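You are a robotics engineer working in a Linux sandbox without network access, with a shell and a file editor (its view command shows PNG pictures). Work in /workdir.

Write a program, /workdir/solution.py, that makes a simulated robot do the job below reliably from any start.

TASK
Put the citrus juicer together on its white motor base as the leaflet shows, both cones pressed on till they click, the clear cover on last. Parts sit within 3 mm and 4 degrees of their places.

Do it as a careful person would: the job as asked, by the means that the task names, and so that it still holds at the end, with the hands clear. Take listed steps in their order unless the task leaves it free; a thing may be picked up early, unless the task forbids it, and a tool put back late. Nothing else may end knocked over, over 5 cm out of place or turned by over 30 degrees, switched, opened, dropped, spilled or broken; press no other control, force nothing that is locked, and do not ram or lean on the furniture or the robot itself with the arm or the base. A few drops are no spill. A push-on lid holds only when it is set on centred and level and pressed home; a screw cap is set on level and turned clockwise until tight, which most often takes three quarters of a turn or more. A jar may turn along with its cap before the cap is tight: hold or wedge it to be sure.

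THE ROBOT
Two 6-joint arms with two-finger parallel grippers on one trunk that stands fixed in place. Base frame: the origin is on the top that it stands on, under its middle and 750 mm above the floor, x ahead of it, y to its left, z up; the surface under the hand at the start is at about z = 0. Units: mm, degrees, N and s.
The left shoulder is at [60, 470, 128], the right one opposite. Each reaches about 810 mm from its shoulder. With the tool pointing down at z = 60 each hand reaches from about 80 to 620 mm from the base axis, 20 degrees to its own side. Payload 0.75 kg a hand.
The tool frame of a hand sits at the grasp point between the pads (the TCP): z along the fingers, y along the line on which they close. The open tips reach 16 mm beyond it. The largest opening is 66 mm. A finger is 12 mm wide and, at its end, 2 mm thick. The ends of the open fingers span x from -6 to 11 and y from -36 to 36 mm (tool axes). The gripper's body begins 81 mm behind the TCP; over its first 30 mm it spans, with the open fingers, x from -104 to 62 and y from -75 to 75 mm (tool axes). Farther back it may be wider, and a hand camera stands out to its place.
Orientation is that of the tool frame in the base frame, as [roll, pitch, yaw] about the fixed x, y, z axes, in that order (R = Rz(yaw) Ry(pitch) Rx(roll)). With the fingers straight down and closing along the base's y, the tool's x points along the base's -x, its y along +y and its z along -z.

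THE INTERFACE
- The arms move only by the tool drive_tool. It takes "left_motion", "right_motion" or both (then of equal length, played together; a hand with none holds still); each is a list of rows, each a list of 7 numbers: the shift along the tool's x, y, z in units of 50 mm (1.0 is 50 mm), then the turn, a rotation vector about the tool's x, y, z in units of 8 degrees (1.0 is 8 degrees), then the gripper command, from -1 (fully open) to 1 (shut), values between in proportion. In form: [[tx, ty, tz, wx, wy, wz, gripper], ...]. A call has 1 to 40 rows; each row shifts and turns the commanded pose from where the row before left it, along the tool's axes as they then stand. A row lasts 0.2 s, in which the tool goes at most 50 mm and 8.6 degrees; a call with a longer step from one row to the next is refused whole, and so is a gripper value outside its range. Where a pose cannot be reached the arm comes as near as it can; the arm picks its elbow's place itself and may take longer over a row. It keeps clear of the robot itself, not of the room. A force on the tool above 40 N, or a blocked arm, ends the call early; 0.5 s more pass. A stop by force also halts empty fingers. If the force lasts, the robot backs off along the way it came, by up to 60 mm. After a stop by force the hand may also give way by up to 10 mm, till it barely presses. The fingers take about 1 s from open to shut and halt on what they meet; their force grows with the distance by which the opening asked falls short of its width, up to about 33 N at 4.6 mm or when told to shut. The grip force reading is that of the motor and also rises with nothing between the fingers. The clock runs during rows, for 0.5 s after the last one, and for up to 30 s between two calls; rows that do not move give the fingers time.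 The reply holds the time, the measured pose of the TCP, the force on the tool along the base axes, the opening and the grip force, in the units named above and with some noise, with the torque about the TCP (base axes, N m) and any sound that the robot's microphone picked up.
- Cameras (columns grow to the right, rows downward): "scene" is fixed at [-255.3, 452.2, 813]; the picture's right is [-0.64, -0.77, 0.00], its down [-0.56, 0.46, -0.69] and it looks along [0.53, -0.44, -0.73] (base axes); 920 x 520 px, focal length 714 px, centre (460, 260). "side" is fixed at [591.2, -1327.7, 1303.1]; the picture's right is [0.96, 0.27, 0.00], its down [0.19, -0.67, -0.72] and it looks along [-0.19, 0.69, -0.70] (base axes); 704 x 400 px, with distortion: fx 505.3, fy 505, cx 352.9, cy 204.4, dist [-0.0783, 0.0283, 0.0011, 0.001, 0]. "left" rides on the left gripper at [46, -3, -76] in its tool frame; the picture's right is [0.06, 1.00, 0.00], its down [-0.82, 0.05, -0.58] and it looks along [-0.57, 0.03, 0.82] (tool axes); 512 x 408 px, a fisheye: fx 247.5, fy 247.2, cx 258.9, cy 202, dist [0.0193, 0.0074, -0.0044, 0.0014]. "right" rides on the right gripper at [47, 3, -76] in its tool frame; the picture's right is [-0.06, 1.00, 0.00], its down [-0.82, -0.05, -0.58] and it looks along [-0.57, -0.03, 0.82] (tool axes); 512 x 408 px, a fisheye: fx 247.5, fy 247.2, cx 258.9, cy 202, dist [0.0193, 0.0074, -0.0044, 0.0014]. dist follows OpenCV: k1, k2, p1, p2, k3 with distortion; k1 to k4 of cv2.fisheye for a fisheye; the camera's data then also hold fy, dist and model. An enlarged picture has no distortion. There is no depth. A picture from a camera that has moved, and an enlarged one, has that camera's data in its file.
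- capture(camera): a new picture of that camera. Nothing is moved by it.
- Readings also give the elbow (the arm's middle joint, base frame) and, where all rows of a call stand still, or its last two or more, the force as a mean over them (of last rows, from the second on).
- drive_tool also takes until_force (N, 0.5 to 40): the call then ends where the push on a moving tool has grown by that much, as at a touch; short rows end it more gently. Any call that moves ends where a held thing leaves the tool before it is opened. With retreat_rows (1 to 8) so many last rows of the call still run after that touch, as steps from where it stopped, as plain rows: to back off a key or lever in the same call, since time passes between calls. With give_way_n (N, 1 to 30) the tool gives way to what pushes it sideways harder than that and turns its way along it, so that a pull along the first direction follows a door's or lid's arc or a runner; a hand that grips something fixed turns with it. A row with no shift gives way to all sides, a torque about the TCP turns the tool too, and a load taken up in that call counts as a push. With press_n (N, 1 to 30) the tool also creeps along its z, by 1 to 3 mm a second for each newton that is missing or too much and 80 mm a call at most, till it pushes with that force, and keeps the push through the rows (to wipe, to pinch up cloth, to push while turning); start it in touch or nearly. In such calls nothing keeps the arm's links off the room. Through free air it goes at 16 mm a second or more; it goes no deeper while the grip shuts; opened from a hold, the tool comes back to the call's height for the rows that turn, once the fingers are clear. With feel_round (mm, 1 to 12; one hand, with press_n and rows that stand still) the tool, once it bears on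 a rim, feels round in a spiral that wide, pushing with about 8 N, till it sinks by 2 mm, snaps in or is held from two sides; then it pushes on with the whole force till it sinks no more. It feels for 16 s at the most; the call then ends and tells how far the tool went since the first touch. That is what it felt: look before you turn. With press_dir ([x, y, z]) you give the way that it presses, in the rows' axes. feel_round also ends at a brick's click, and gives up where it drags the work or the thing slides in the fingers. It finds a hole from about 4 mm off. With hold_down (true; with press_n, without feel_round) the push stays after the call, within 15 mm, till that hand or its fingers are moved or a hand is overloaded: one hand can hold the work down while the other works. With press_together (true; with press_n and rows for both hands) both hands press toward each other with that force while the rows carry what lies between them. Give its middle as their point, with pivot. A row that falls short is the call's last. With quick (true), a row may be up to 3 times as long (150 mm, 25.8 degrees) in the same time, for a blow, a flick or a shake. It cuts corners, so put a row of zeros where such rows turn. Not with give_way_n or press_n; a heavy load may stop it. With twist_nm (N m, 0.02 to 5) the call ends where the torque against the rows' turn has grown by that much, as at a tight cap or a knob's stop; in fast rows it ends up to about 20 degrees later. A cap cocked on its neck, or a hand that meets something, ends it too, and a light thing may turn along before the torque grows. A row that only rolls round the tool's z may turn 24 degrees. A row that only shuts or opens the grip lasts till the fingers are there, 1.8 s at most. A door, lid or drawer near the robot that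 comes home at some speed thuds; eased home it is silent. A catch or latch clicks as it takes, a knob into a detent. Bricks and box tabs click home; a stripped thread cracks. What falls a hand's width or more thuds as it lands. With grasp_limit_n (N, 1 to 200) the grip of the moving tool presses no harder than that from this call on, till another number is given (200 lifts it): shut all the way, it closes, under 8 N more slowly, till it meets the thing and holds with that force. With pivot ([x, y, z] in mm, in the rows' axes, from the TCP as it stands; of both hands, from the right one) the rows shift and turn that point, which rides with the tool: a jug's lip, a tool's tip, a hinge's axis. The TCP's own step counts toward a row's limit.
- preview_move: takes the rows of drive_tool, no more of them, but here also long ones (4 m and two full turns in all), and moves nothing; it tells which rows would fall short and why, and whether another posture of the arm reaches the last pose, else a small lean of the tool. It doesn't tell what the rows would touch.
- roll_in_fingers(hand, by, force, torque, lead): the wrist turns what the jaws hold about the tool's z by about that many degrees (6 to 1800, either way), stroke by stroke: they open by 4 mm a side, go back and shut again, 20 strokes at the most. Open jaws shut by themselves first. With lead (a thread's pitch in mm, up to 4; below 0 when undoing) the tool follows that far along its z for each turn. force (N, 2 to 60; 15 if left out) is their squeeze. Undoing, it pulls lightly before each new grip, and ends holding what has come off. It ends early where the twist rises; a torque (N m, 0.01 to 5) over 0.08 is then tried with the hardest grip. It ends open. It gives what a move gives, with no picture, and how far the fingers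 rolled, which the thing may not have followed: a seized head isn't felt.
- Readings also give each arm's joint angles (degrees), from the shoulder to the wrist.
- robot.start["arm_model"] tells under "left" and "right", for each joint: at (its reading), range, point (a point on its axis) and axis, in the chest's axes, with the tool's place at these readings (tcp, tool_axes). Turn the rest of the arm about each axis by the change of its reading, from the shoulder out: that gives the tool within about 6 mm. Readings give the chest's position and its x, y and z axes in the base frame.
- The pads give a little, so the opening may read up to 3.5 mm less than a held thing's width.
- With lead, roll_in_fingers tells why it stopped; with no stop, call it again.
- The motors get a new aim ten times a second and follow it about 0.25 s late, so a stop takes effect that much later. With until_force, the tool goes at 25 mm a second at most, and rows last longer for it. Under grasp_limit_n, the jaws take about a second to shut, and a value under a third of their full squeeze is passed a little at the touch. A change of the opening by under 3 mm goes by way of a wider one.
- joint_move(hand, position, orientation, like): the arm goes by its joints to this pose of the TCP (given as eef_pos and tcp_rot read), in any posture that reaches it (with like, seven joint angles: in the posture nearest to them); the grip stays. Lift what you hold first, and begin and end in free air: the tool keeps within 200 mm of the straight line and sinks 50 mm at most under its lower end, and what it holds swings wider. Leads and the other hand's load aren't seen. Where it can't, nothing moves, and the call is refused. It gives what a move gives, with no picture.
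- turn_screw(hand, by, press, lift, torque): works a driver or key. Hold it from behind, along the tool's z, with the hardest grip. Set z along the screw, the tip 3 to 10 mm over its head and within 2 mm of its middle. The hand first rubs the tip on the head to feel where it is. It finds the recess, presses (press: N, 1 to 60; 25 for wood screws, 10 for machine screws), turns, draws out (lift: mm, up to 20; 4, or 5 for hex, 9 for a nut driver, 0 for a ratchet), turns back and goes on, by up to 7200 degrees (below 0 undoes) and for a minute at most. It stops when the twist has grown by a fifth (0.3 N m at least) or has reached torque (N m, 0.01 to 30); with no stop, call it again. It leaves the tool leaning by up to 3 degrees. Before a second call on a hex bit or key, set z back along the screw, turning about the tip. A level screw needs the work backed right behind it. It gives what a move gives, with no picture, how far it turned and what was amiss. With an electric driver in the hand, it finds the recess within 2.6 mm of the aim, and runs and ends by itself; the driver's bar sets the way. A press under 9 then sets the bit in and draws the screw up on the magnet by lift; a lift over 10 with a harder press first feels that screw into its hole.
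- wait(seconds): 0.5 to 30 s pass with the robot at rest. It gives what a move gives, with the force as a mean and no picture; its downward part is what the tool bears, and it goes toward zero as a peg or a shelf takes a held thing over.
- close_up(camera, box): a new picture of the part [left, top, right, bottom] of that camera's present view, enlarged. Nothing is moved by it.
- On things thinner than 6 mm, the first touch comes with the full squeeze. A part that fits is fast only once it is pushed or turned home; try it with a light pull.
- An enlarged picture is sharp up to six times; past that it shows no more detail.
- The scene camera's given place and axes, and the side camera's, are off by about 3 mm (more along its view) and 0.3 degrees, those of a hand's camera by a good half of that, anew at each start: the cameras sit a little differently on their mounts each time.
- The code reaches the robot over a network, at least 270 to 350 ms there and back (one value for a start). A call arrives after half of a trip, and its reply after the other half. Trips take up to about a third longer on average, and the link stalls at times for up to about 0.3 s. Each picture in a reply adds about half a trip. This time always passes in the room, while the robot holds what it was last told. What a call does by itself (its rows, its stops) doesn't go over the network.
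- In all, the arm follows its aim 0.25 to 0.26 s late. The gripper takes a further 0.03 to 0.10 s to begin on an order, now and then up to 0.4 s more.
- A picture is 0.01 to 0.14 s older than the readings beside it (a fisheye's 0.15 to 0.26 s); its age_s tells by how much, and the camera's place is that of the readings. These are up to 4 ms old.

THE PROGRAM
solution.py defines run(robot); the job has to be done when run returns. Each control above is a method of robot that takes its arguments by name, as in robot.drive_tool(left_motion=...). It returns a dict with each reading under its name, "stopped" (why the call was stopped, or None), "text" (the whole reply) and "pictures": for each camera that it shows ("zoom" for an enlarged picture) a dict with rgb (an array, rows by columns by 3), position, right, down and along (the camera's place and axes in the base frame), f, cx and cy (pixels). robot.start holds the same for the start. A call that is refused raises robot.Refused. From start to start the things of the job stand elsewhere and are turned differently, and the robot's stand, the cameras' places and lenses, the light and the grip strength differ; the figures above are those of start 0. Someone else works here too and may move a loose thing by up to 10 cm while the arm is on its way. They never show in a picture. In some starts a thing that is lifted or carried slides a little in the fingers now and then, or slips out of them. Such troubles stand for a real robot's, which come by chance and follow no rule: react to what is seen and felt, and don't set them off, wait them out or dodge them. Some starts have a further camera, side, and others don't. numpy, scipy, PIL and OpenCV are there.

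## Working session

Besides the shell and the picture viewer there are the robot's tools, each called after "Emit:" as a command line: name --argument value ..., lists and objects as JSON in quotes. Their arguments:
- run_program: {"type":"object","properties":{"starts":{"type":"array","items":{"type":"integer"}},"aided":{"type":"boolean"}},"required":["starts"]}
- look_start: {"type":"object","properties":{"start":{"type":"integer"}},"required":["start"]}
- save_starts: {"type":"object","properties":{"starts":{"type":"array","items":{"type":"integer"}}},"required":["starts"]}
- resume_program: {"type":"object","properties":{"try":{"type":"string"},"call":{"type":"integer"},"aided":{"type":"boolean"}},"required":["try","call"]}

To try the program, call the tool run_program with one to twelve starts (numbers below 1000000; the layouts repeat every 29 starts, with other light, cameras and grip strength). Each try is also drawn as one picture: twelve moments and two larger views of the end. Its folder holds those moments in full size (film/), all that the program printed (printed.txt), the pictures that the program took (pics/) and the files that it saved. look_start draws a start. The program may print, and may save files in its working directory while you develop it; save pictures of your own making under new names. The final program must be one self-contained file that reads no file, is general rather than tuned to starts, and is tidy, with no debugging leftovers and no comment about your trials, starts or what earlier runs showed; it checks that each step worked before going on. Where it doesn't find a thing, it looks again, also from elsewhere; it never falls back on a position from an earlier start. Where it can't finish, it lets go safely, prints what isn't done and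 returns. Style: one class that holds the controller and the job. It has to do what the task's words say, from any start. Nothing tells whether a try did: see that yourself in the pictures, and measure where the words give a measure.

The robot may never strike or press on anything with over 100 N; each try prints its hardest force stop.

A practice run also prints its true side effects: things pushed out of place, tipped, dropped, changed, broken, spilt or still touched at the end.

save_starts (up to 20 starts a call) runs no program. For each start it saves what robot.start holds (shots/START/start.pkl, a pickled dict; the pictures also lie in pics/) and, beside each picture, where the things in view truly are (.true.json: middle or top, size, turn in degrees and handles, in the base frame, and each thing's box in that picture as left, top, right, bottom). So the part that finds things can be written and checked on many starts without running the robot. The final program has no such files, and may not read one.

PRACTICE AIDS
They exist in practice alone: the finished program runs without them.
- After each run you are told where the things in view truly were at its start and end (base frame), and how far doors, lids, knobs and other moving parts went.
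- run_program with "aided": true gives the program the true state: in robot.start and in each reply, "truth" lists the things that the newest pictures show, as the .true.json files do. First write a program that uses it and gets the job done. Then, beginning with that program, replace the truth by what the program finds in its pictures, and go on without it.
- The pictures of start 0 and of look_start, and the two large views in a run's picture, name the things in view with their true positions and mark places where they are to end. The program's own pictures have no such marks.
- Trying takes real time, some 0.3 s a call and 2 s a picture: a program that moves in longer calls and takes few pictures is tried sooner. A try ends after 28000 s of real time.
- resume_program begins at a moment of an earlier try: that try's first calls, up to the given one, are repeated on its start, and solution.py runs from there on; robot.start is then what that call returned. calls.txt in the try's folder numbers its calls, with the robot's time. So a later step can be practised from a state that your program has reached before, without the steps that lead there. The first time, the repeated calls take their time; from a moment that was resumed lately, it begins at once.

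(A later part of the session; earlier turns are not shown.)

```bash
cd /workdir; cat src/p3_vision.py src/p4_plan.py
```

```text
    # ---------------------------------------------------------------- pictures

    @staticmethod
    def view(picture):
        axes = Rotation.from_matrix(np.array([picture['right'], picture['down'], picture['along']]).T).as_matrix()
        image = cv2.GaussianBlur(picture['rgb'].astype(np.float32), (0, 0), .8)
        dark = ((image.max(axis=2) < 40) & (np.ptp(image, axis=2) < 14)).astype(np.uint8)
        blind = cv2.dilate(cv2.morphologyEx(dark, cv2.MORPH_OPEN, np.ones((7, 7))), np.ones((7, 7)))
        return Bag(pose=frame(picture['position'], axes), image=image, blind=blind,
                   logs=np.log(cv2.GaussianBlur(image, (0, 0), 1.2) + 10),
                   focal=np.array([picture['f'], picture.get('fy', picture['f'])]),
                   centre=np.array([picture['cx'], picture['cy']]),
                   fisheye=np.r_[picture['dist'][::-1], 1] if picture.get('model') == 'fisheye' else None)

    @staticmethod
    def project(view, points):
        local = apply(invert(view.pose), points)
        radius = norm(local[..., :2], axis=-1) + 1e-9
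        if view.fisheye is None:
            scale = 1 / np.maximum(local[..., 2], 1e-3)
        else:
            angle = np.arctan2(radius, local[..., 2])
            scale = angle * np.polyval(view.fisheye, np.minimum(angle, 1.5) ** 2) / radius
        return local[..., :2] * scale[..., None] * view.focal + view.centre

    @staticmethod
    def rays(view, pixels):
        flat = (pixels - view.centre) / view.focal
        radius = norm(flat, axis=-1, keepdims=True) + 1e-9
        angle = np.arctan(radius)
        for _ in range(0 if view.fisheye is None else 6):
            angle = radius / np.polyval(view.fisheye, np.minimum(angle, 1.5) ** 2)
        return np.concatenate([np.sin(angle) * flat / radius, np.cos(angle)], axis=-1) @ view.pose[:3, :3].T

    @staticmethod
    def sample(image, pixels, outside=0):
        spots = np.clip(pixels - .5, -9, 9999).astype(np.float32).reshape(len(pixels), -1, 2)
        values = cv2.remap(image, spots, None, cv2.INTER_LINEAR, borderValue=(outside,) * 3)
        return values.reshape(pixels.shape[:-1] + image.shape[2:])

    def photograph(self, arm, points=None):
        """A picture of the hand's camera, enlarged round the given points, with the camera's true pose."""
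        arm.lens.pose = self.tool(arm) @ arm.mount
        size = np.array(arm.lens.blind.shape[::-1])
        low, high = np.zeros(2), size
        if points is not None:
            pixels = np.clip(self.project(arm.lens, points), 0, size)
            low, high = pixels.min(axis=0), pixels.max(axis=0)
        if max(high - low) > 280:
            view = self.view(self.robot.capture(camera=arm.name)['pictures'][arm.name])
        else:
            half = max(*(high - low) / 2, 45)
            middle = np.clip((low + high) / 2, half, size - half)
            box = np.r_[middle - half, middle + half].tolist()
            view = self.view(self.robot.close_up(camera=arm.name, box=box)['pictures']['zoom'])
        view.arm, view.q = arm, self.backward(arm, view.pose @ invert(arm.given_mount))
        self.correct(view)
        for side in (-1, 1):
            self.blank(view, apply(self.tool(arm, view.q), (FINGER_HULL + (0, arm.opening / 2, 0)) * (1, side, 1)))
        return view

    def blank(self, view, corners):
        """Leaves out the part of a picture that a body with these corners covers."""
        points = np.concatenate([np.linspace(a, b, 8) for a, b in itertools.combinations(corners, 2)])
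        hull = cv2.convexHull(np.clip(self.project(view, points), -3000, 3000).astype(np.int32))
        cv2.fillConvexPoly(view.blind, hull, 1)
        cv2.polylines(view.blind, [hull], True, 1, 5)

    def correct(self, view):
        """Brings a picture's camera pose up to date; the error that is bound to a posture fades as the arm moves on."""
        arm, slot = view.arm, slice(view.arm.slot + 6, view.arm.slot + 12)
        kept = np.exp(-norm(view.q - arm.last_look) / (60 * DEG))
        arm.posture, arm.last_look = arm.posture * kept, view.q
        self.doubt[slot, :] *= kept
        self.doubt[:, slot] *= kept
        self.doubt[slot, slot] += np.diag(POSTURE_ERROR ** 2) * (1 - kept ** 2)
        view.pose = self.tool(arm, view.q) @ arm.mount

    # ---------------------------------------------------------------- outlines

    def blocks(self, profile, points, directions):
        """Which rays from these points run into a body of revolution."""
        key = tuple(profile)
        if key not in self.solids:
            solid = np.zeros((480, 300), np.uint8)
            cv2.fillPoly(solid, [np.round((np.array(profile) + (0, 10)) * 64).astype(np.int32)], 1, shift=4)
            self.solids[key] = cv2.erode(solid, np.ones((3, 3)), borderType=cv2.BORDER_REPLICATE)
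        radius, top = np.max(profile, axis=0)
        offset = points - UP * top / 2
        nearest = -dot(offset, directions)
        half = np.sqrt(np.maximum(nearest ** 2 - dot(offset, offset) + radius ** 2 + top ** 2 / 4, 0))
        near = np.flatnonzero((half > 0) & (nearest + half > .6))
        lengths = np.linspace(np.maximum(nearest - half, .6)[near], (nearest + half)[near], 140, axis=1)
        probes = points[near, None] + directions[near, None] * lengths[..., None]
        columns = np.minimum(np.hypot(probes[..., 0], probes[..., 1]) * 4 + .5, 299).astype(int)
        rows = np.clip((probes[..., 2] + 10) * 4 + .5, 0, 479).astype(int)
        blocked = np.zeros(len(points), bool)
        blocked[near] = self.solids[key][rows, columns].any(axis=1)
        return blocked

    @staticmethod
    def revolve(radial, angles):
        radial = np.broadcast_to(radial, (len(angles), 2))
        return np.c_[radial[:, 0] * np.cos(angles), radial[:, 0] * np.sin(angles), radial[:, 1]]

    @staticmethod
    def edge(points, tangents, towards, cues, eye):
        """Rows of point, tangent, normal across the line of sight on the side of towards, and two cues."""
        normals = unit(np.cross(tangents, points - eye))
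        normals *= np.sign(dot(normals, towards))[:, None]
        return np.c_[points, np.broadcast_to(tangents, points.shape), normals,
                     np.tile(np.r_[cues[0], cues[-1]], (len(points), 1))]

    def circle(self, radius, height, gap):
        angles = np.linspace(0, 2 * np.pi, max(24, int(2 * np.pi * radius / gap)), endpoint=False)
        return angles, self.revolve((radius, height), angles), self.revolve((1, 0), angles + np.pi / 2)

    def line(self, start, end, towards, cues, eye, gap):
        count = max(1, int(norm(end - start) / gap))
        points = start + (end - start) * (np.arange(count)[:, None] + .5) / count
        return self.edge(points, unit(end - start), towards, cues, eye)

    def silhouette(self, profile, skip, cues, eye, gap):
        corners = np.array(profile, float)
        sides = np.roll(corners, -1, axis=0) - corners
        normals = unit(sides[:, ::-1] * (1, -1))
        edges = []
        for i, (radius, height) in enumerate(corners):
            before, after = normals[i - 1], normals[i]
            if radius > 0 and i not in skip and before[0] * after[1] > before[1] * after[0]:
                angles, points, tangents = self.circle(radius, height, gap)
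                rim = dot(self.revolve(before, angles), eye - points) * dot(self.revolve(after, angles), eye - points)
                edges.append(self.edge(points, tangents, -self.revolve(before + after, angles), cues, eye)[rim < 0])
            cosine = after @ (radius, height - eye[2]) / (after[0] * norm(eye[:2]) + 1e-9)
            if radius > 0 and after[0] > .05 and abs(cosine) < 1:
                for angle in np.arctan2(eye[1], eye[0]) + np.array([[-1], [1]]) * np.arccos(cosine):
                    start, end, outward = (self.revolve(v, angle)[0] for v in (corners[i], corners[i] + sides[i], after))
                    edges.append(self.line(start, end, -outward, cues, eye, gap))
        edges = np.concatenate(edges)
        beside, sight = edges[:, :3] - .4 * edges[:, 6:9], unit(edges[:, :3] - eye)
        return edges[~self.blocks(profile, beside, sight) & ~self.blocks(profile, beside, -sight)]

    def bar_silhouette(self, pose, low, high, cues, eye, gap):
        """The silhouette of a box with these corners in the given frame."""
        middle, half = (np.array(high) + low) / 2, (np.array(high) - low) / 2
        seen_from, edges = apply(invert(pose), eye) - middle, []
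        for along, a, b in ((0, 1, 2), (1, 2, 0), (2, 0, 1)):
            for sign_a, sign_b in itertools.product((-1, 1), repeat=2):
                if (sign_a * seen_from[a] > half[a]) != (sign_b * seen_from[b] > half[b]):
                    outward = np.eye(3)[a] * sign_a + np.eye(3)[b] * sign_b
                    start, end = apply(pose, [middle + half * (outward + s * np.eye(3)[along]) for s in (-1, 1)])
                    edges.append(self.line(start, end, -pose[:3, :3] @ outward, cues, eye, gap))
        return np.concatenate(edges)

    def outline(self, shape, eye, gap):
        """The edges that a part shows from this eye, in the part's frame."""
        edges = [self.silhouette(shape.profile, getattr(shape, 'skip', ()), shape.cues, eye, gap)]
        if hasattr(shape, 'knob'):
            edges.append(self.silhouette(shape.knob, (), [GREEN], eye, gap / 2))
        if hasattr(shape, 'blades'):
            root, end, half, top = shape.blades
            for angle in (0, 120 * DEG, 240 * DEG):
                blade = self.bar_silhouette(yawed(angle), (root, -half, 0), (end, half, top), shape.cues, eye, gap)
                sight = unit(blade[:, :3] - eye)
                free = ~self.blocks(shape.profile, blade[:, :3], sight) & ~self.blocks(shape.profile, blade[:, :3], -sight)
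                edges.append(blade[free & (norm(blade[:, :2], axis=1) > root + 1)])
        for radius, height, direction, cue in getattr(shape, 'rings', ()):
            angles, points, tangents = self.circle(radius, height, gap)
            towards = self.revolve(direction, angles)
            ring = self.edge(points, tangents, towards, [cue], eye)
            shown = dot(ring[:, 6:9], towards) > .15
            if not hasattr(shape, 'clear'):
                shown &= ~self.blocks(shape.profile, points, unit(eye - points))
            edges.append(ring[shown])
        return np.concatenate(edges)

    def part_edges(self, view, part, pose, gap_pixels=5):
        """The part's edges that no other part hides."""
        eye = view.pose[:3, 3]
        gap = max(norm(eye - pose[:3, 3]) / view.focal[0] * gap_pixels, .8)
        edges = self.outline(part.shape, apply(invert(pose), eye), gap)
        points = apply(pose, edges[:, :3] + .3 * edges[:, 6:9])
        shown = np.ones(len(edges), bool)
        for other in self.parts.values():
            if other is not part and self.whereabouts(other) is not None and not hasattr(other.shape, 'clear'):
                into = invert(self.whereabouts(other))
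                local = apply(into, points)
                shown &= ~self.blocks(other.shape.profile, local, unit(apply(into, eye) - local))
        return edges[shown]

    def whereabouts(self, part):
        for arm in self.arms:
            if arm.held is part:
                return self.tool(arm) @ arm.grasp
        return part.pose

    # ---------------------------------------------------------------- fitting

    def find_edges(self, view, pose, edges, reach):
        """Seeks each edge along its normal. Gives the pixels, which were found, which are in view, and pixels a mm."""
        points = apply(pose, edges[:, :3])
        pixels = self.project(view, points)
        along = unit(self.project(view, apply(pose, edges[:, :3] + .05 * edges[:, 3:6])) - pixels)
        across = along[:, ::-1] * (-1, 1)
        scale = dot(self.project(view, apply(pose, edges[:, :3] + .05 * edges[:, 6:9])) - pixels, across) / .05
        across *= np.sign(scale)[:, None]
        steps, each = np.arange(-reach - 2, reach + 2.1, .5), np.arange(len(edges))
        probes = pixels[:, None] + steps[:, None] * across[:, None]
        colours = sum(self.sample(view.image, probes + shift * along[:, None]) for shift in (-1.5, 0, 1.5)) / 3
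        blind = self.sample(view.blind, probes, outside=1) > 0
        blind |= np.any((probes < 3) | (probes > np.array(view.blind.shape[::-1]) - 3), axis=-1)
        cues = np.einsum('nsc,nkc->nks', np.log(colours + 10), edges[:, 9:].reshape(-1, 2, 3))
        rise = np.gradient(cues, .5, axis=2).max(axis=1) * ~blind
        peaks = (rise >= np.roll(rise, 1, 1)) & (rise >= np.roll(rise, -1, 1)) & (np.abs(steps) <= reach)
        merit = peaks * np.sqrt(np.maximum(rise, 0)) * np.exp(-.5 * (steps / (.8 * reach)) ** 2)
        best = merit.argmax(axis=1)
        in_view = ~blind[:, len(steps) // 2] & (apply(invert(view.pose), points)[:, 2] > 5)
        found = in_view & (merit[each, best] > 0) & (rise[each, best] > .012)
        best = np.clip(best, 4, len(steps) - 5)
        slope = np.gradient(dot(colours, (colours[each, best + 4] - colours[each, best - 4])[:, None]), axis=1)
        best += slope[each[:, None], best[:, None] + np.arange(-2, 3)].argmax(axis=1) - 2
        before, at, after = (slope[each, best + i] for i in (-1, 0, 1))
        offsets = steps[best] + .5 * np.clip(.5 * (before - after) / np.minimum(before - 2 * at + after, -1e-6), -1, 1)
        return pixels + offsets[:, None] * across, found, in_view, np.abs(scale) + 1e-6

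    def fit(self, view, edges_at, expected, doubt, start=None, reaches=(10, 6, 4, 3)):
        """The pose at which a model's edges lie best on the picture's, given an expected pose and its variances."""
        pose = expected if start is None else start
        prior = np.linalg.inv(doubt)
        result = Bag(pose=pose, share=0, count=0, seen=0, shown=0)
        for reach in reaches:
            edges = edges_at(pose)
            if len(edges) < 8:
                return result
            pixels, found, in_view, scale = self.find_edges(view, pose, edges, reach)
            sight, tolerance = self.rays(view, pixels), max(reach / 3, .7)
            for _ in range(6):
                levers, tangents, normals = (edges[:, i:i + 3] @ pose[:3, :3].T for i in (0, 3, 6))
                planes = unit(np.cross(sight, tangents))
                planes *= (np.sign(dot(planes, normals)) * scale)[:, None]
                errors = dot(planes, levers + pose[:3, 3] - view.pose[:3, 3])
                slopes = np.c_[planes, np.cross(levers, planes)]
                weights = found / (1 + (errors / tolerance) ** 2) ** 2 / (8 * tolerance ** 2)
                information = slopes.T @ (slopes * weights[:, None])
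                pull = slopes.T @ (weights * errors) + prior @ between(expected, pose)
                pose = moved(pose, -np.linalg.solve(information + prior, pull))
        good = found & (np.abs(errors) < 1.3)
        return Bag(pose=pose, information=information, evidence=(information + prior) @ between(expected, pose),
                   share=good.sum() / max(in_view.sum(), 1), count=good.sum(), seen=in_view.mean(),
                   shown=in_view.sum(), edges=edges, good=good, in_view=in_view)

    def contrast(self, view, edges, poses, blur):
        """For many poses of the same edges, how well the picture changes across them."""
        sides = []
        for sign in (1, -1):
            points = np.einsum('pij,nj->pni', poses[:, :3, :3], edges[:, :3] + sign * blur * edges[:, 6:9])
            pixels = self.project(view, points + poses[:, None, :3, 3])
            sides.append((self.sample(view.logs, pixels), self.sample(view.blind, pixels, outside=1)))
        change = np.einsum('pnc,nkc->pnk', sides[0][0] - sides[1][0], edges[:, 9:].reshape(-1, 2, 3)).max(axis=2)
        return np.mean(np.clip(change, -.25, .25) * (sides[0][1] + sides[1][1] == 0), axis=1) / .25

    def fit_part(self, view, part, expected, doubt):
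        """Fits a part, from the expected pose and from the best of many others within the doubt."""
        def edges_at(pose):
            return self.part_edges(view, part, pose)

        results = [self.fit(view, edges_at, expected, doubt)]
        pixel = norm(expected[:3, 3] - view.pose[:3, 3]) / view.focal[0]
        width = np.sqrt(np.diag(doubt)[:3].max()) + part.shape.radius * np.sqrt(doubt[3, 3])
        edges = self.part_edges(view, part, expected, gap_pixels=10)
        if (results[0].share < .8 or width > 8 * pixel) and len(edges) >= 8:
            steps = np.random.default_rng(0).normal(size=(1500, 6)) @ np.linalg.cholesky(doubt).T * 1.3
            poses = frames(expected[:3, 3] + steps[:, :3], steps[:, 3:]) @ frame(rotation=expected[:3, :3])
            merit = self.contrast(view, edges, poses, np.clip(width / 4, 2 * pixel, 3 + pixel))
            for i in np.argsort(-merit)[:2]:
                results.append(self.fit(view, edges_at, expected, doubt, poses[i], (16, 10, 6, 4, 3)))
        return max(results, key=lambda result: result.share * min(1, result.count / 40))

    # ---------------------------------------------------------------- calibration

    def expect(self, part, pose, doubt):
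        """Replaces what was known of a part's pose."""
        part.pose = pose
        self.doubt[part.slot, :] = self.doubt[:, part.slot] = 0
        self.doubt[part.slot, part.slot] = doubt

    def sensitivity(self, view, origin, part=None):
        """How the apparent pose of a part, or else of the fingers, follows each of the filter's unknowns."""
        arm, axes = view.arm, view.pose[:3, :3]
        slopes = np.zeros((6, len(self.doubt)))
        slopes[:3, arm.slot + 12:arm.slot + 15] = slopes[3:, arm.slot + 15:arm.slot + 18] = -axes
        slopes[:3, arm.slot + 15:arm.slot + 18] = -np.cross(axes.T, origin - view.pose[:3, 3]).T
        if part:
            slopes[:, arm.slot:arm.slot + 12] = np.tile(-self.jacobian(arm, view.q + arm.steady, origin), 2)
            slopes[:, part.slot] = np.eye(6)
        return slopes

    def learn(self, view, slopes, result, noise):
        """The filter's update with one fit."""
        gain = self.doubt @ slopes.T @ np.linalg.inv(
            np.eye(6) + result.information @ (slopes @ self.doubt @ slopes.T + noise))
        step = gain @ result.evidence
        self.doubt -= gain @ result.information @ slopes @ self.doubt
        self.doubt = (self.doubt + self.doubt.T) / 2
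        for arm in self.arms:
            steady, posture, mount = step[arm.slot:arm.slot + 18].reshape(3, 6)
            arm.steady, arm.posture = arm.steady + steady, arm.posture + posture
            arm.mount = arm.mount @ frame(mount[:3], turn(mount[3:]))
        for part in self.parts.values():
            if part.pose is not None:
                part.pose = moved(part.pose, step[part.slot])
        self.correct(view)

    def calibrate_mount(self, arm):
        """Finds where the camera sits on the hand from the outline of the open fingers."""
        corners = [(FINGER_EDGE + (0, arm.opening / 2, 0)) * (1, side, 1) for side in (-1, 1)]
        view = self.photograph(arm, apply(self.tool(arm), np.concatenate(corners)))
        view.blind[:] = 0
        tool, eye = self.tool(arm, view.q), arm.mount[:3, 3]
        edges = np.concatenate([self.line(a, b, finger.mean(axis=0) - (a + b) / 2, [DARK], eye, .6)
                                for finger in corners for a, b in zip(finger, finger[1:])])
        slopes, noise = self.sensitivity(view, tool[:3, 3]), spread(.1, .25, .03, .03)
        result = self.fit(view, lambda pose: edges, tool, slopes @ self.doubt @ slopes.T + noise,
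                          reaches=(24, 16, 10, 6, 4, 3))
        arm.calibrated = result.share > .6
        if arm.calibrated:
            self.learn(view, slopes, result, noise)

    def measure(self, view, part, least=.55):
        """Refines a standing part's pose, and with it the calibration, if the picture shows it where it is expected."""
        self.correct(view)
        slopes, noise = self.sensitivity(view, part.pose[:3, 3], part), spread(.2, .3, .35, .5)
        doubt = slopes @ self.doubt @ slopes.T + noise
        result = self.fit_part(view, part, part.pose, 4 * doubt)
        shift = between(part.pose, result.pose)
        result.surprise = np.sqrt(shift @ np.linalg.solve(doubt, shift))
        result.accepted = result.share > least and result.count >= 15 and result.surprise < 7
        if result.accepted:
            self.learn(view, slopes, result, noise)
            if part.name == 'jug' and view.fisheye is not None:
                self.find_handle(view, part)
        return result

    def surroundings(self, part, margin):
        """Points round a part, to aim a picture at."""
        shape, angles = part.shape, np.arange(12) * 30 * DEG
        rings = [self.revolve((shape.radius + margin, height), angles) for height in (-margin, shape.height + margin)]
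        return apply(self.whereabouts(part), np.concatenate(rings))

    # ---------------------------------------------------------------- planning

    @staticmethod
    def hand_points(opening):
        """Points all over the hand, and how much room each should have."""
        fingers = [(x, side * (opening / 2 + y), z) for side in (-1, 1)
                   for z, xs, ys in ((16, (-1, 9), (0, 2)), (8, (-4, 10), (1, 5)), (0, (-7, 12), (2, 9)),
                                     (-15, (-12, 15), (3, 16)), (-30, (-18, 18), (5, 24)), (-45, (-24, 20), (6, 32)),
                                     (-60, (-28, 22), (8, 42))) for x in xs for y in ys]
        body = [(x, y, z) for z in (-81, -111, -150) for x, half in ((62, 25), (35, 75), (0, 75), (-35, 75), (-70, 45),
                                                                      (-104, 30)) for y in np.linspace(-half, half, 5)]
        body += [(x, y, -70) for x in (35, 60) for y in (-18, 18)] + [(-115, y, -130) for y in (-30, 30)]
        points = np.array(fingers + body, float)
        return points, np.interp(points[:, 2], (-70, 0, 16), (9, 2, .5))

    def distance_to(self, shape, points):
        """Distance from points in a part's frame to the part."""
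        key = id(shape)
        if key not in self.fields:
            free = np.ones((600, 400), np.uint8)
            bodies = [getattr(shape, 'body', shape.profile), getattr(shape, 'knob', shape.profile[:1])]
            if hasattr(shape, 'blades'):
                bodies.append([(0, 0), (shape.blades[1], 0), shape.blades[1::2], (0, shape.blades[3])])
            for body in bodies:
                cv2.fillPoly(free, [np.round((np.array(body) + (0, 100)) * 2).astype(np.int32)], 0)
            self.fields[key] = cv2.distanceTransform(free, cv2.DIST_L2, 5) / 2
        columns = np.minimum(2 * np.hypot(points[:, 0], points[:, 1]) + .5, 399).astype(int)
        return self.fields[key][np.clip(2 * (points[:, 2] + 100) + .5, 0, 599).astype(int), columns]

    def room(self, arm, points, ignore=None, parked=False):
        """Distance from each point to the nearest thing: table, mast, arms, leaflet and standing parts."""
        gaps = [points[:, 2], norm(points[:, :2], axis=1) - 55]
        for other in self.arms:
            across = norm(points[:, :2] - other.shoulder[:2], axis=1)
            gaps += [np.maximum(across - 62, points[:, 2] - 170), np.maximum(across - 110, points[:, 2] - 12)]
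            if other is not arm:
                hand = self.home(other) if parked else self.tool(other)
                gaps.append(norm(points - apply(hand, (0, 0, -110)), axis=1) - 150)
        if self.leaflet is not None:
            x, y, z = apply(invert(self.leaflet), points).T
            gaps.append(np.maximum.reduce([np.abs(x) - 220, .5 * z - .866 * y - 10, y - 200, z - 272]))
        for part in self.parts.values():
            if part is not ignore and part.pose is not None:
                local = apply(invert(part.pose), points)
                gaps.append(self.distance_to(part.shape, local))
                if part.name == 'jug':
                    gaps.append(norm(np.maximum(np.abs(local - (-80, 0, 35)) - (17, 8, 25), 0), axis=1))
        return np.min(gaps, axis=0)

    def posture_cost(self, arm, poses, opening, ignore):
        """How awkward and how cramped these tool poses are: over 20 if too cramped, infinite if out of reach."""
        joints = [self.joints_for(arm, pose) for pose in poses]
        freedom = min(self.freedom(arm, q) for q in joints)
        if freedom < 0:
            return np.inf
        points, wanted = self.hand_points(opening)
        spare = self.room(arm, np.concatenate([apply(pose, points) for pose in poses]), ignore, parked=True)
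        spare = spare / np.tile(wanted, len(poses))
        return (3 * max(0, 1 - freedom / (18 * DEG)) ** 2 + 4 * max(0, 1 - spare.min() / 3) ** 2
                + 20 * np.sum(spare < .8) + (joints[0][3] / (60 * DEG)) ** 2 + (joints[0][5] / (130 * DEG)) ** 2)

    @staticmethod
    def grasp_for(part, lean, side):
        """The tool pose in the part's frame, heading along its x."""
        radius, height = part.shape.hold
        tip = (radius, 0, height) if part.name == 'sweep' else (0, side * radius, height)
        return hand_pose(np.array(tip, float), 0, lean)

    def seat_of(self, part, height=None):
        """Where the part belongs, or where it has to be at this height on its way there."""
        base, spindle, strainer = (self.parts[name] for name in ('base', 'spindle', 'strainer'))
        height = part.shape.seat if height is None else height
        centre = base.pose[:3, 3]
        if part.name == 'cover' and strainer.seated:
            centre = (centre + strainer.pose[:3, 3]) / 2
        elif height > 102 and spindle.seated:
            centre = apply(spindle.pose, UP * spindle.shape.height)
        return frame((*centre[:2], height))

    def stack_top(self):
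        return max(part.shape.seat + part.shape.height for part in self.parts.values() if part.seated)

    def placing(self, arm, part, in_hand, target, lift):
        """The best turn about the upright in which to set the held part on a target, and its cost."""
        options = []
        for yaw in np.arange(24) * 15 * DEG:
            poses = [raised(target @ yawed(yaw) @ invert(in_hand), height) for height in (0, lift)]
            options.append((self.posture_cost(arm, poses, part.shape.width + 8, part), yaw))
        return min(options)

    def plan(self, part):
        """Chooses the arm and the grasp that suit both the place where the part stands and its seat."""
        shape, best = part.shape, Bag(cost=np.inf)
        yaws = np.arange(0, 360, 120 if part.name == 'sweep' else 15) * DEG
        for arm, lean, side in itertools.product(self.arms, np.array([-20, -10, 0, 10, 17, 24, 30, 36]) * DEG,
                                                 (-1, 1) if part.name == 'strainer' else (1,)):
            grasp = self.grasp_for(part, lean, side)
            placing = self.placing(arm, part, invert(grasp), self.seat_of(part), self.stack_top() + HOVER - shape.seat)
            base_cost = ((lean - 5 * DEG) / (25 * DEG)) ** 2 + placing[0]
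            for yaw in yaws if base_cost < best.cost else ():
                turned = yawed(yaw) @ grasp
                poses = [raised(part.pose @ turned, lift) for lift in (0, 25, shape.height - shape.hold[1] + 30)]
                cost = base_cost + self.posture_cost(arm, poses, shape.gape, part)
                if cost < best.cost:
                    best = Bag(cost=cost, arm=arm, grasp=turned, lean=lean)
        if best.cost > 60:
            raise self.Trouble(f'no hand can bring the {part.name} to its place')
        return best

    def home(self, arm):
        """A high pose beside the work."""
        inward = -np.sign(arm.shoulder[1])
        return hand_pose(arm.shoulder * (1, 1, 0) + (250, 40 * inward, 270), 10 * DEG * inward, 0)

    def go_to(self, arm, goal, still=0):
        """Takes the hand, and what it holds, to a pose by the shortest of some routes that keeps clear of things."""
        points, wanted = self.hand_points(arm.opening)
        if arm.held:
            load = apply(invert(self.tool(arm)), self.surroundings(arm.held, 0))
            points, wanted = np.r_[points, load, [arm.grasp[:3, 3]]], np.r_[wanted, np.full(len(load) + 1, 5)]
        start, routes = self.tool(arm), []
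        for lift, drop, by_home in itertools.product((0, 50, 100, 160, 220), (0, 30, 70, 130), (0, 1)):
            poses = [raised(start, lift)] * (lift > 0) + [self.home(arm)] * by_home + [raised(goal, drop)] * (drop > 0)
            stations = [self.joints_for(arm, pose) for pose in poses + [goal]]
            if min(self.freedom(arm, q) for q in stations) > -4 * DEG:
                routes.append((lift + drop + 400 * by_home, stations))
        best = (-np.inf, None)
        for _, stations in sorted(routes, key=lambda route: route[0]):
            path = np.concatenate([np.linspace(a, b, 3 + int(norm(b - a) / (5 * DEG)))[1:]
                                   for a, b in zip([arm.q] + stations, stations)])
            tools = [self.tool(arm, q) for q in path]
            gaps = self.room(arm, np.concatenate([apply(tool, points) for tool in tools]), arm.held)
            away = [min(norm((tool - end)[:2, 3]) for end in (start, goal)) for tool in tools]
            spare = np.min(gaps.reshape(len(tools), -1) - wanted - np.minimum(.3 * np.array(away), 20)[:, None])
            best = max(best, (spare, stations), key=lambda route: route[0])
            if spare > 0:
                break
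        if best[0] < -12:
            raise self.Trouble(f'the {arm.name} arm finds no free way')
        self.swing(arm, best[1], 110 if arm.held else 180, still)
```

```bash
cd /workdir; cat src/p5_search.py src/p6_job.py src/p9_tail.py
```

```text
    # ---------------------------------------------------------------- searching

    def tinted(self, view, tint):
        """The pixels that have this tint."""
        grid = np.mgrid[0:640:20, -560:560:20, 0:1].reshape(3, -1).T
        pixels = self.project(view, grid)[None]
        table = self.sample(view.logs, pixels)[self.sample(view.blind, pixels, outside=1) == 0]
        if len(table) < 20:
            return np.zeros(view.blind.shape, bool)
        warmth = np.argsort(table @ ORANGE)
        red, green, blue = np.moveaxis(
            np.log(view.image + 10) - np.median(table[warmth[len(table) // 2:len(table) * 5 // 6]], axis=0), 2, 0)
        misses = (np.dstack([red - green, blue - green, green]) - tint) / (.18, .65 * abs(tint[1]), .65)
        return (norm(misses, axis=2) < 1) & (view.blind == 0)

    def vacant(self, points, part):
        """Which of these points on the table are within the arms' range and not taken by another part."""
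        free = (np.abs(points[:, 0] - 300) < 380) & (np.abs(points[:, 1]) < 680) & (norm(points[:, :2], axis=1) > 55)
        for other in self.parts.values():
            if other is not part and other.pose is not None and other.name != 'sweep':
                free &= norm((points - other.pose[:3, 3])[:, :2], axis=1) > other.shape.radius
        return free

    def scan(self, view, part, rests):
        """Tries the part's outline wherever its tint shows. A rest is its pose on a spot, with x away from the camera."""
        shape, eye = part.shape, view.pose[:3, 3]
        large = shape.radius > 60
        stride = 3 if large else 2
        rows, columns = np.nonzero(self.tinted(view, shape.tint)[::stride, ::stride])
        sight = self.rays(view, stride * np.c_[columns, rows] + .5)
        sight = sight[sight[:, 2] < -.4]
        merits, poses = [np.zeros(0)], [np.zeros((0, 4, 4))]
        for rest in rests:
            spot = apply(rest, shape.spot)
            rest = frame(-spot * (1, 1, 0)) @ rest
            away = sight * (spot[2] - eye[2]) / sight[:, 2:] * (1, 1, 0)
            away = away[self.vacant(eye * (1, 1, 0) + away, part)]
            bands = norm(away, axis=1) // 60
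            for band in np.unique(bands):
                offsets = away[bands == band]
                seen_from = apply(invert(rest), (-norm(offsets, axis=1).mean(), 0, eye[2]))
                edges = self.outline(shape, seen_from, max(shape.radius, shape.height) / 5)
                bearings = np.arctan2(offsets[:, 1:2], offsets[:, :1])
                poses.append(frames(eye * (1, 1, 0) + offsets, bearings * UP) @ rest)
                merits.append(self.contrast(view, edges, poses[-1], 4 if large else 2))
        merits, poses, best = np.concatenate(merits), np.concatenate(poses), []
        while len(best) < 3 and len(merits) and merits.max() > .12:
            best.append(poses[merits.argmax()])
            merits[norm(poses[:, :3, 3] - best[-1][:3, 3], axis=1) < 25] = 0
        return best

    def candidates(self, view, part, rests):
        """Where in a picture the part may be, as (quality of the fit, pose at rest, picture)."""
        self.correct(view)
        for pose in self.scan(view, part, rests):
            slopes = self.sensitivity(view, pose[:3, 3], part)
            slopes[:, part.slot] = 0
            doubt = slopes @ self.doubt @ slopes.T + spread(10, .5, .5, 8)
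            result = self.fit(view, lambda at: self.part_edges(view, part, at), pose, doubt, reaches=(8, 5, 3))
            if result.count >= 12:
                merit = self.contrast(view, result.edges, result.pose[None], 2)[0]
                yield (result.share * result.seen + merit) / 2, pose, view

    def identify(self, part, views):
        """Seeks a part in these pictures and measures it in all that show it."""
        rests = [yawed(angle * DEG) for angle in range(0, 120 if part.name == 'sweep' else 1, 10)]
        best = (.42 if part.shape.radius > 60 else .6, None, None)
        for view in views:
            if best[0] < .8:
                best = max([best, *self.candidates(view, part, rests)], key=lambda candidate: candidate[0])
        _, pose, first = best
        if first is not None:
            self.expect(part, pose, spread(25, .2, .05, 8))
            for view in sorted(views, key=lambda view: view is not first):
                if view is first or self.in_sight(view, part):
                    self.measure(view, part, least=.45 if view is first else .7)

    def find_handle(self, view, jug):
        """Turns the jug's pose to where a picture shows its green handle."""
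        angles = np.arange(0, 360, 3) * DEG
        points = np.stack([apply(jug.pose, self.revolve((-radius, 58), angles)) for radius in range(70, 94, 4)])
        green = self.sample(self.tinted(view, TINTS.green).astype(np.float32), self.project(view, points)).mean(axis=0)
        green = sum(np.roll(green, shift) for shift in (-1, 0, 1)) / 3
        if green.max() > .6:
            jug.pose = jug.pose @ yawed(angles[green.argmax()])

    def find_leaflet(self, views):
        """Finds the leaflet, which the hands have to keep clear of and whose pictures are not to be taken for parts."""
        middle = LEAFLET.mean(axis=0)
        edges = np.concatenate([self.line(a, b, middle - a - (b - a) / 2, [LIGHT], middle + (0, -866, 500), 30)
                                for a, b in zip(LEAFLET, np.roll(LEAFLET, 1, axis=0))])
        best = np.array([470, 0, -90 * DEG])
        for steps, counts in ((16, (9, 18, 5)), (4, (4, 4, 4))):
            grid = np.stack(np.meshgrid(*[np.arange(-n, n + 1) for n in counts]), axis=-1).reshape(-1, 3)
            grid = best + grid * steps * (1, 1, DEG / 3)
            poses = frames(grid * (1, 1, 0), grid * UP)
            merits = sum(self.contrast(view, edges, poses, 2 + steps / 2) for view in views)
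            best = grid[merits.argmax()]
        if merits.max() > .5:
            self.leaflet = poses[merits.argmax()]

    def in_sight(self, view, part):
        middle = apply(part.pose, [UP * part.shape.height / 2])
        return (self.sample(view.blind, self.project(view, middle)[None], outside=1)[0, 0] == 0
                and unit(middle[0] - view.pose[:3, 3]) @ view.pose[:3, 2] > .5)

    def review(self, view):
        """Refines the parts that a picture shows well, and forgets the loose ones that are no longer there."""
        top = [part for part in self.parts.values() if part.seated][-1]
        for part in self.parts.values():
            if part.pose is not None and self.in_sight(view, part):
                result = self.measure(view, part, least=.68)
                loose = not part.seated or part is top and part.name == 'base'
                if loose and result.seen > .8 and result.shown > 20 and result.share < .3:
                    part.pose = None

    def missing(self):
        return [part for part in self.parts.values() if self.whereabouts(part) is None]

    def survey(self):
        """Looks over the table, each time from other places, until no part is missing."""
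        for shift, heading in ((0, 0), (90, -20), (-110, 20), (180, 10)):
            views = []
            for arm in self.arms:
                self.park(arm)
            for arm in (arm for arm in self.arms if not arm.held):
                side = np.sign(arm.shoulder[1])
                self.set_opening(arm, 66)
                for x, y, lean in ((200, 230, -12), (290, 250, 8), (335, 220, 30)):
                    tip = np.array([x + max(shift, 0) / 6, side * (y + shift), 300 + min(shift, 0) / 3])
                    self.go_to(arm, hand_pose(tip, side * heading * DEG, lean * DEG), still=2)
                    if not arm.calibrated:
                        self.calibrate_mount(arm)
                    views.append(self.photograph(arm))
                self.park(arm)
            for view in views:
                self.review(view)
            for names in (('cover', 'jug', 'strainer', 'base'), ('large cone', 'small cone', 'spindle', 'sweep')):
                for name in names:
                    if self.whereabouts(self.parts[name]) is None:
                        self.identify(self.parts[name], views)
                for view in views:
                    self.correct(view)
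                if self.leaflet is None:
                    self.find_leaflet(views)
                for view in views if self.leaflet is not None else ():
                    self.blank(view, apply(self.leaflet, LEAFLET))
            if not self.missing():
                return

    # ---------------------------------------------------------------- the job

    def inspect(self, arm, part, least=.5):
        return self.measure(self.photograph(arm, self.surroundings(part, 12)), part, least).accepted

    def holding(self, arm):
        return arm.held is not None and .45 * arm.held.shape.width < arm.opening < arm.held.shape.width + 6

    def gauge_grasp(self, arm):
        """Measures how the held part lies in the fingers; it may have slid."""
        part = arm.held
        if not self.holding(arm):
            raise self.Trouble(f'the {part.name} is not between the fingers')
        view = self.photograph(arm, self.surroundings(part, 12))
        tool = self.tool(arm, view.q)
        expected = tool @ arm.grasp
        lever = np.eye(6)
        lever[:3, 3:] = np.cross(np.eye(3), expected[:3, 3] - apply(tool, FINGERTIP)).T
        result = self.fit_part(view, part, expected, lever @ spread(1.5, 1.5, 3, 3) @ lever.T)
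        if result.share < .8:
            slid = self.fit_part(view, part, expected, lever @ spread(4, 6, 10, 8) @ lever.T)
            result = slid if slid.share > result.share + .1 else result
        if result.share > .45 and result.count >= 20:
            arm.grasp = invert(tool) @ result.pose
            return True
        return False

    def pick(self, part):
        shape, plan = part.shape, self.plan(part)
        arm, clear = plan.arm, shape.height - shape.hold[1]

        def goal(lift=0.):
            return raised(part.pose @ plan.grasp, lift)

        for other in self.arms:
            if other is not arm:
                self.park(other)
        self.set_opening(arm, 66)
        lifts = [lift for lift in (140, 110, 80) if self.freedom(arm, self.joints_for(arm, goal(lift))) > 0]
        self.go_to(arm, goal(max(lifts + [clear + 25])), still=2)
        known = len(self.missing())
        self.review(self.photograph(arm))
        if len(self.missing()) > known:
            raise self.Trouble('a part is no longer where it stood')
        self.glide(arm, goal(clear + 25), still=2)
        if not self.inspect(arm, part):
            part.pose = None
            raise self.Trouble(f'the {part.name} is no longer where it stood')
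        self.set_opening(arm, shape.gape)
        play = min((shape.gape - shape.width - 3) / 7, 2.5)
        self.glide(arm, goal(clear + 3))
        self.settle(arm, goal(clear + 3), across=play, height=4)
        if self.lower(arm, goal(), stride=10, across=play) > 2.5:
            raise self.Trouble(f'the fingers meet something on the way to the {part.name}')
        self.settle(arm, goal(), across=.9)
        self.set_opening(arm, 0)
        arm.held, arm.grasp, part.pose = part, invert(self.tool(arm)) @ part.pose, None
        if self.holding(arm):
            self.glide(arm, raised(self.tool(arm), 30), speed=40, still=2)
        if not self.gauge_grasp(arm):
            raise self.Trouble(f'the {part.name} is not seen in the fingers')

    def pass_gate(self, arm, goal, gate):
        """Centres the held part over an edge and sinks it past; where it catches, tries again a little to the side."""
        part, point = arm.held, arm.grasp[:3, 3]
        if self.whereabouts(part)[2, 3] > gate + 13:
            self.glide(arm, goal(gate + 7), speed=40)
        for radius, angle in [(0, 0)] + [(1.2 + .15 * i, 137 * i * DEG) for i in range(9)]:
            aside = frame((radius * np.cos(angle), radius * np.sin(angle), 0))
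            self.settle(arm, aside @ goal(gate + 3), point, across=.6, height=2)
            if self.lower(arm, aside @ goal(max(gate - 4, part.shape.seat)), point, stride=3.6, across=.8) < 2.2:
                return
            if self.clicked():
                return
            self.gauge_grasp(arm)
            point = arm.grasp[:3, 3]
        raise self.Trouble(f'the {part.name} catches on the way down')

    def place(self, arm):
        part, shape = arm.held, arm.held.shape
        hover = self.stack_top() + HOVER

        def goal(height):
            return self.seat_of(part, height) @ yawed(yaw) @ invert(arm.grasp)

        cost, yaw = self.placing(arm, part, arm.grasp, self.seat_of(part), hover - shape.seat)
        if cost > 200:
            raise self.Trouble(f'the {part.name} cannot be put on as it is held')
        self.go_to(arm, goal(hover), still=2)
        if not self.gauge_grasp(arm):
            raise self.Trouble(f'the {part.name} is not seen in the fingers')
        self.review(self.photograph(arm))
        if self.parts['base'].pose is None:
            raise self.Trouble('the base is no longer where it stood')
        self.heard = ''
        for gate in shape.gates:
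            self.pass_gate(arm, goal, gate)
        for _ in range(3):
            self.lower(arm, goal(shape.seat), arm.grasp[:3, 3], stride=4, across=.7)
            for force in (8, 14, 20) if hasattr(shape, 'clicks') else ():
                if not self.clicked():
                    self.press(arm, force)
            self.gauge_grasp(arm)
            if self.clicked() if hasattr(shape, 'clicks') else self.whereabouts(part)[2, 3] < shape.seat + 2:
                break
        else:
            raise self.Trouble(f'the {part.name} does not go down on its seat')
        self.release(arm, shape.seat)

    def release(self, arm, height):
        """Opens the fingers on a part that stands at this height, and lifts them clear of it."""
        part, pose = arm.held, self.whereabouts(arm.held)
        part.seated, self.heard = self.clicked(), ''
        self.set_opening(arm, part.shape.width + 12)
        arm.held = None
        self.expect(part, frame((*pose[:2, 3], height), turn(np.cross(pose[:3, 2], UP)) @ pose[:3, :3]),
                    spread(1.5, 1, 1, 5))
        for other in self.parts.values():
            if other.seated and other.name != 'base':
                self.doubt[other.slot, other.slot] += spread(.5, 0, .4 if other.name == 'spindle' else 0, 2)
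        top = max(height + part.shape.height, self.stack_top())
        self.glide(arm, raised(self.tool(arm), top + 14 - apply(self.tool(arm), FINGERTIP)[2]), still=1)
        self.set_opening(arm, 66)

    def confirm(self, arm, part):
        """Checks by eye that the part sits level, centred and low enough."""
        self.review(self.photograph(arm))
        seen = part.pose is not None and self.inspect(arm, part, least=.45)
        if not part.seated:
            if not seen:
                part.pose = None
                raise self.Trouble(f'the {part.name} is not seen in its place')
            miss = between(self.seat_of(part), part.pose)
            if norm(miss[:2]) > 3 or miss[2] > 2.5 or part.pose[2, 2] < np.cos(3.5 * DEG):
                raise self.Trouble(f'the {part.name} sits askew')
            part.seated = True

    def park(self, arm):
        if norm(self.miss(arm, self.home(arm), FINGERTIP)[:3]) > 30:
            self.go_to(arm, self.home(arm))

    def recover(self):
        """Draws the hands straight up from whatever they were at."""
        for arm in self.arms:
            if arm.held and self.holding(arm) and self.clicked():
                self.release(arm, arm.held.shape.seat)
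            elif arm.held and not self.holding(arm):
                arm.held = None
                self.set_opening(arm, 30)
            self.heard = ''
            tip = apply(self.tool(arm), FINGERTIP)
            if tip[2] < 200:
                near = any(part.seated and part.pose is not None and norm((part.pose[:3, 3] - tip)[:2]) < 110
                           for part in self.parts.values())
                under = self.whereabouts(arm.held)[2, 3] if arm.held else tip[2]
                self.glide(arm, raised(self.tool(arm), max((self.stack_top() if near else 90) + HOVER - under, 0)), 50)

    def install(self, part):
        for attempt in range(6):
            try:
                if attempt:
                    self.recover()
                if part.seated:
                    return
                if self.missing():
                    self.survey()
                for needed in (part, self.parts['base']):
                    if self.whereabouts(needed) is None:
                        raise self.Trouble(f'the {needed.name} is not to be found')
                if not any(arm.held for arm in self.arms):
                    self.pick(part)
                arm = next(arm for arm in self.arms if arm.held)
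                self.place(arm)
                self.confirm(arm, part)
                return
            except self.troubles as trouble:
                reason = str(trouble)
                self.note('TROUBLE', trouble)
        raise self.Trouble(reason)

    def run(self):
        try:
            for arm in self.arms:
                self.anchor(arm)
            for name in ORDER[1:]:
                self.install(self.parts[name])
        except self.troubles as trouble:
            left = ', '.join(name for name, part in self.parts.items() if not part.seated)
            print(f'Not in place: {left}; {trouble}.')
        self.recover()
        for arm in self.arms:
            self.park(arm)

    def note(self, *words):
        pass

def run(robot):
    Juicer(robot).run()
```

```bash
cd /workdir; cat dev/harness.py; cat dev/off.py; cat solution.py; cat build.sh; cat dev/mont.py; ls runs/019_start43 | head -30; cat runs/019_start40/log.txt; cat runs/019_start40/printed.txt
```

```text
import sys,pickle,time,copy,json,traceback; sys.path.insert(0,'/workdir/dev')
import numpy as np, cv2
from PIL import Image
import juicer
from juicer import *
np.set_printoptions(precision=1,suppress=True,linewidth=200)
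NAMES={'base':'juicer motor base','spindle':'drive spindle','jug':'juicer jug','strainer':'pulp strainer','sweep':'pulp sweep','small cone':'small juicing cone','large cone':'large juicing cone','cover':'juicer cover','leaflet':'leaflet'}
SHORT={v:k for k,v in NAMES.items()}
def truepose(t):
    k=SHORT[t['name']]; p=np.array(t['centre'],float); p[2]=t['foot_top_z'][0]; a=np.radians(t['yaw']); u=np.array([np.cos(a),np.sin(a),0]); w=np.array([-u[1],u[0],0])
    if k=='jug': p+=u*16
    if k=='sweep': p-=u*12
    if k=='leaflet': p-=w*96
    return frame(p,turn([0,0,a]))
class Spy:
    def __init__(s,robot): s.robot=robot; s.start=robot.start; s.Refused=robot.Refused; s.n=0; s.truth={}; s.clock=0; s.take(robot.start)
    def take(s,r):
        s.clock=r.get('clock',s.clock)
        for t in r.get('truth',None) or []:
            if t['name'] in SHORT: s.truth[SHORT[t['name']]]=t
    def __getattr__(s,name):
        if name.startswith('__'): raise AttributeError(name)
        def f(**k):
            s.n+=1; r=getattr(s.robot,name)(**k); s.take(r)
            extra=[l for l in r['text'].split('\n') if l and not l.startswith(('left','right','chest','clock','truth'))]
            if name not in('capture','close_up') and (extra or r['stopped']): s.owner.note('!!',name,r['stopped'],extra)
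            return r
        return f
class Dev(Juicer):
    verbose=1; keep=True
    def __init__(s,robot):
        super().__init__(Spy(robot)); s.log=open('log.txt','w') if hasattr(robot,'capture') else sys.stdout; s.robot.owner=s
    def photograph(s,arm,points=None):
        v=super().photograph(arm,points); v.n=s.robot.n; v.drawn=None
        if s.keep: s.dump('v%03d.pkl'%v.n,view=Bag(**{**vars(v),'image':None,'logs':None,'arm':arm.name,'rgb':v.rgb}))
        return v
    def view(s,p):
        v=Juicer.view(p); v.rgb=p['rgb']; return v
    def dump(s,name,**more):
        pickle.dump(dict(arms=[Bag(**{**vars(a),'lens':None}) for a in s.arms],parts=s.parts,doubt=s.doubt,leaflet=s.leaflet,n=s.robot.n,truth=s.robot.truth,**more),open(name,'wb'))
    def checkpoint(s,name):
        s.dump('ck_%s.pkl'%name.replace(' ','_'),start=s.robot.start); s.note('checkpoint',name)
    def restore(s,path):
        d=pickle.load(open(path,'rb')); s.arms,s.parts,s.doubt,s.leaflet=d['arms'],d['parts'],d['doubt'],d['leaflet']; s.robot.n=d['n']; s.robot.truth={**d['truth'],**s.robot.truth}; s.robot.start=d['start']
        for p in s.parts.values(): p.shape=SHAPES[p.name]
    def overlay(s,v,r):
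        if not hasattr(r,'edges') or not hasattr(v,'n'): return
        if v.drawn is None:
            v.drawn=cv2.resize(v.rgb,None,fx=1.5,fy=1.5,interpolation=cv2.INTER_CUBIC)
        u=s.project(v,apply(r.pose,r.edges[:,:3]))
        for a,g,iv in zip(u,r.good,r.in_view):
            if iv: cv2.circle(v.drawn,(int(a[0]*1.5),int(a[1]*1.5)),1,(0,255,255) if g else (255,0,0),-1)
        Image.fromarray(v.drawn).save('o%03d.jpg'%v.n,quality=88)
    def fit_part(s,v,part,e,d,**k):
        r=super().fit_part(v,part,e,d,**k); s.overlay(v,r); s.last=r; return r
    def err(s,name,pose):
        t=s.robot.truth.get(name)
        if not t: return ''
        return 'err %s tilt %.1f/%s'%(pose[:3,3]-truepose(t)[:3,3],np.degrees(np.arccos(min(1,pose[2,2]))),t['tilt'])
    def measure(s,v,part,*a,**k):
        old=part.pose; r=super().measure(v,part,*a,**k)
        if s.verbose and r.shown>5: s.note(' ',v.arm.name[0],'measure',part.name,'share %.2f n %d seen %.1f surp %.1f'%(r.share,r.count,r.seen,r.surprise),'OK' if r.accepted else 'NO','shift',between(old,r.pose)*np.r_[1,1,1,[1/DEG]*3],s.err(part.name,part.pose))
        return r
    def gauge_grasp(s,arm,*a,**k):
        old=arm.grasp; ok=super().gauge_grasp(arm,*a,**k); r=s.last
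        s.note('  gauge',arm.held.name,ok,'share %.2f n %d'%(r.share,r.count),'change(tool)',between(old,arm.grasp)*np.r_[1,1,1,[1/DEG]*3],'opening',arm.opening,s.err(arm.held.name,s.whereabouts(arm.held)))
        return ok
    def nudge(s,arm,goal,point,*a,**k):
        q=arm.q; b=s.miss(arm,goal,point); super().nudge(arm,goal,point,*a,**k)
        if s.verbose>1: s.note('    nudge',b[:3],'->',s.miss(arm,goal,point)*np.r_[1,1,1,[1/DEG]*3],'way',arm.way,'bias',(arm.bias/DEG*10).round().astype(int))
    def plan(s,part,*a,**k):
        t=time.time(); p=super().plan(part,*a,**k); s.note('plan',part.name,p.arm.name,'lean %.0f cost %.1f'%(p.lean/DEG,p.cost),'q',s.joints_for(p.arm,part.pose@p.grasp)/DEG,'%.1fs'%(time.time()-t)); return p
    def note(s,*w):
        print('[%d %.0fs]'%(s.robot.n,s.robot.clock),*[round(x,2) if isinstance(x,float) else x for x in w],file=s.log,flush=True)
        if w[0] in('TROUBLE','!!'): print('[%d %.0fs]'%(s.robot.n,s.robot.clock),*w)
        if w[0]=='TROUBLE':
            if not isinstance(w[1],RuntimeError): traceback.print_exc()
            s.checkpoint('trouble%d'%s.robot.n)
    def install(s,part):
        s.checkpoint(part.name); super().install(part)
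        t=s.robot.truth.get(part.name); b=s.robot.truth.get('base')
        s.note('DONE',part.name,'est',(part.pose-s.parts['base'].pose)[:3,3] if part.pose is not None else None,*(('true',(truepose(t)-truepose(b))[:3,3],t['tilt']) if t and b else ()))
    def identify(s,part,views):
        super().identify(part,views); s.note('identify',part.name,None if part.pose is None else (part.pose[:3,3],s.err(part.name,part.pose)))
    def pass_gate(s,arm,goal,gate):
        n=s.robot.n; super().pass_gate(arm,goal,gate); s.note('  gate',gate,'calls',s.robot.n-n,s.whereabouts(arm.held)[:3,3])
    def press(s,arm,force):
        a=s.tool(arm); super().press(arm,force); s.note('  press',force,between(a,s.tool(arm))[:3],s.clicked())
    def release(s,arm,h):
        s.note('  release',arm.held.name,s.whereabouts(arm.held)[:3,3]-s.seat_of(arm.held)[:3,3]); super().release(arm,h)
import sys,glob,os; sys.path.insert(0,'/workdir/dev')
from harness import *
class Fake:
    Refused=Exception
def load(path):
    d=pickle.load(open(path,'rb')); f=Fake()
    f.start=d.get('start') or pickle.load(open(sorted(glob.glob(os.path.dirname(path)+'/ck_*.pkl'))[0],'rb'))['start']
    s=Dev(f); s.arms,s.parts,s.doubt,s.leaflet=d['arms'],d['parts'],d['doubt'],d['leaflet']; s.robot.truth=d['truth']
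    for p in s.parts.values(): p.shape=SHAPES[p.name]
    s.saved=d.get('view')
    return s
def survey(run):
    """controller in the state after the mount calibration, and the wide views"""
    s=load(run+'/ck_end.pkl'); views=[]
    for f in sorted(glob.glob(run+'/v*.pkl')):
        v=pickle.load(open(f,'rb'))['view']
        if v.fisheye is None: continue
        v.image=cv2.GaussianBlur(v.rgb.astype(np.float32),(0,0),.8); v.logs=np.log(cv2.GaussianBlur(v.image,(0,0),1.2)+10); v.arm=s.arms[v.arm=='right']; s.correct(v); views.append(v)
    s.overlay=lambda *a:None
    return s,views
import sys; sys.path.insert(0,'/workdir/dev')
from harness import *
def run(robot):
    s=Dev(robot); s.verbose=2; s.run()
#!/bin/sh
cd /workdir/src && cat p[0-9]*.py > /workdir/dev/juicer.py
import sys,glob; sys.path.insert(0,'/workdir/dev')
from vis import montage
from PIL import Image,ImageDraw
d=sys.argv[1]; sc=float(sys.argv[2]); cols=int(sys.argv[3]); ims=[]
fs=[f for n in sys.argv[4:] for f in (glob.glob('%s/o%03d.jpg'%(d,int(n))) if n.isdigit() else sorted(glob.glob(d+'/'+n)))]
for f in fs:
    im=Image.open(f).convert('RGB'); im=im.resize((int(im.width*sc),int(im.height*sc)),Image.LANCZOS); ImageDraw.Draw(im).text((4,4),f.split('/')[-1],fill=(255,255,0)); ims.append(im)
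montage(ims,cols,'/workdir/pics/m.png'); print(len(ims))
calls.txt
ck_cover.pkl
ck_jug.pkl
ck_large_cone.pkl
ck_small_cone.pkl
ck_spindle.pkl
ck_strainer.pkl
ck_sweep.pkl
ck_trouble154.pkl
film
film.png
log.txt
o007.jpg
o009.jpg
o011.jpg
o015.jpg
o017.jpg
o019.jpg
o022.jpg
o024.jpg
o034.jpg
o036.jpg
o037.jpg
o052.jpg
o056.jpg
o057.jpg
o060.jpg
o062.jpg
o072.jpg
o074.jpg
[2 2s] checkpoint spindle
[2 2s] TROUBLE the left arm finds no free way
[2 2s] checkpoint trouble2
[2 2s] TROUBLE the left arm finds no free way
[2 2s] checkpoint trouble2
[2 2s] TROUBLE the left arm finds no free way
[2 2s] checkpoint trouble2
[2 2s] TROUBLE the left arm finds no free way
[2 2s] checkpoint trouble2
[2 2s] TROUBLE the left arm finds no free way
[2 2s] checkpoint trouble2
[2 2s] TROUBLE the left arm finds no free way
[2 2s] checkpoint trouble2
[2 2s] TROUBLE the left arm finds no free way
[2 2s] TROUBLE the left arm finds no free way
[2 2s] TROUBLE the left arm finds no free way
[2 2s] TROUBLE the left arm finds no free way
[2 2s] TROUBLE the left arm finds no free way
[2 2s] TROUBLE the left arm finds no free way
Not in place: spindle, jug, strainer, sweep, small cone, large cone, cover; the left arm finds no free way.
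Traceback (most recent call last):
  File "solution.py", line 4, in run
    s=Dev(robot); s.verbose=2; s.run()
                               ~~~~~^^
  File "/workdir/dev/juicer.py", line 1218, in run
    self.park(arm)
    ~~~~~~~~~^^^^^
  File "/workdir/dev/juicer.py", line 1166, in park
    self.go_to(arm, self.home(arm))
    ~~~~~~~~~~^^^^^^^^^^^^^^^^^^^^^
  File "/workdir/dev/juicer.py", line 873, in go_to
    raise self.Trouble(f'the {arm.name} arm finds no free way')
RuntimeError: the left arm finds no free way
```

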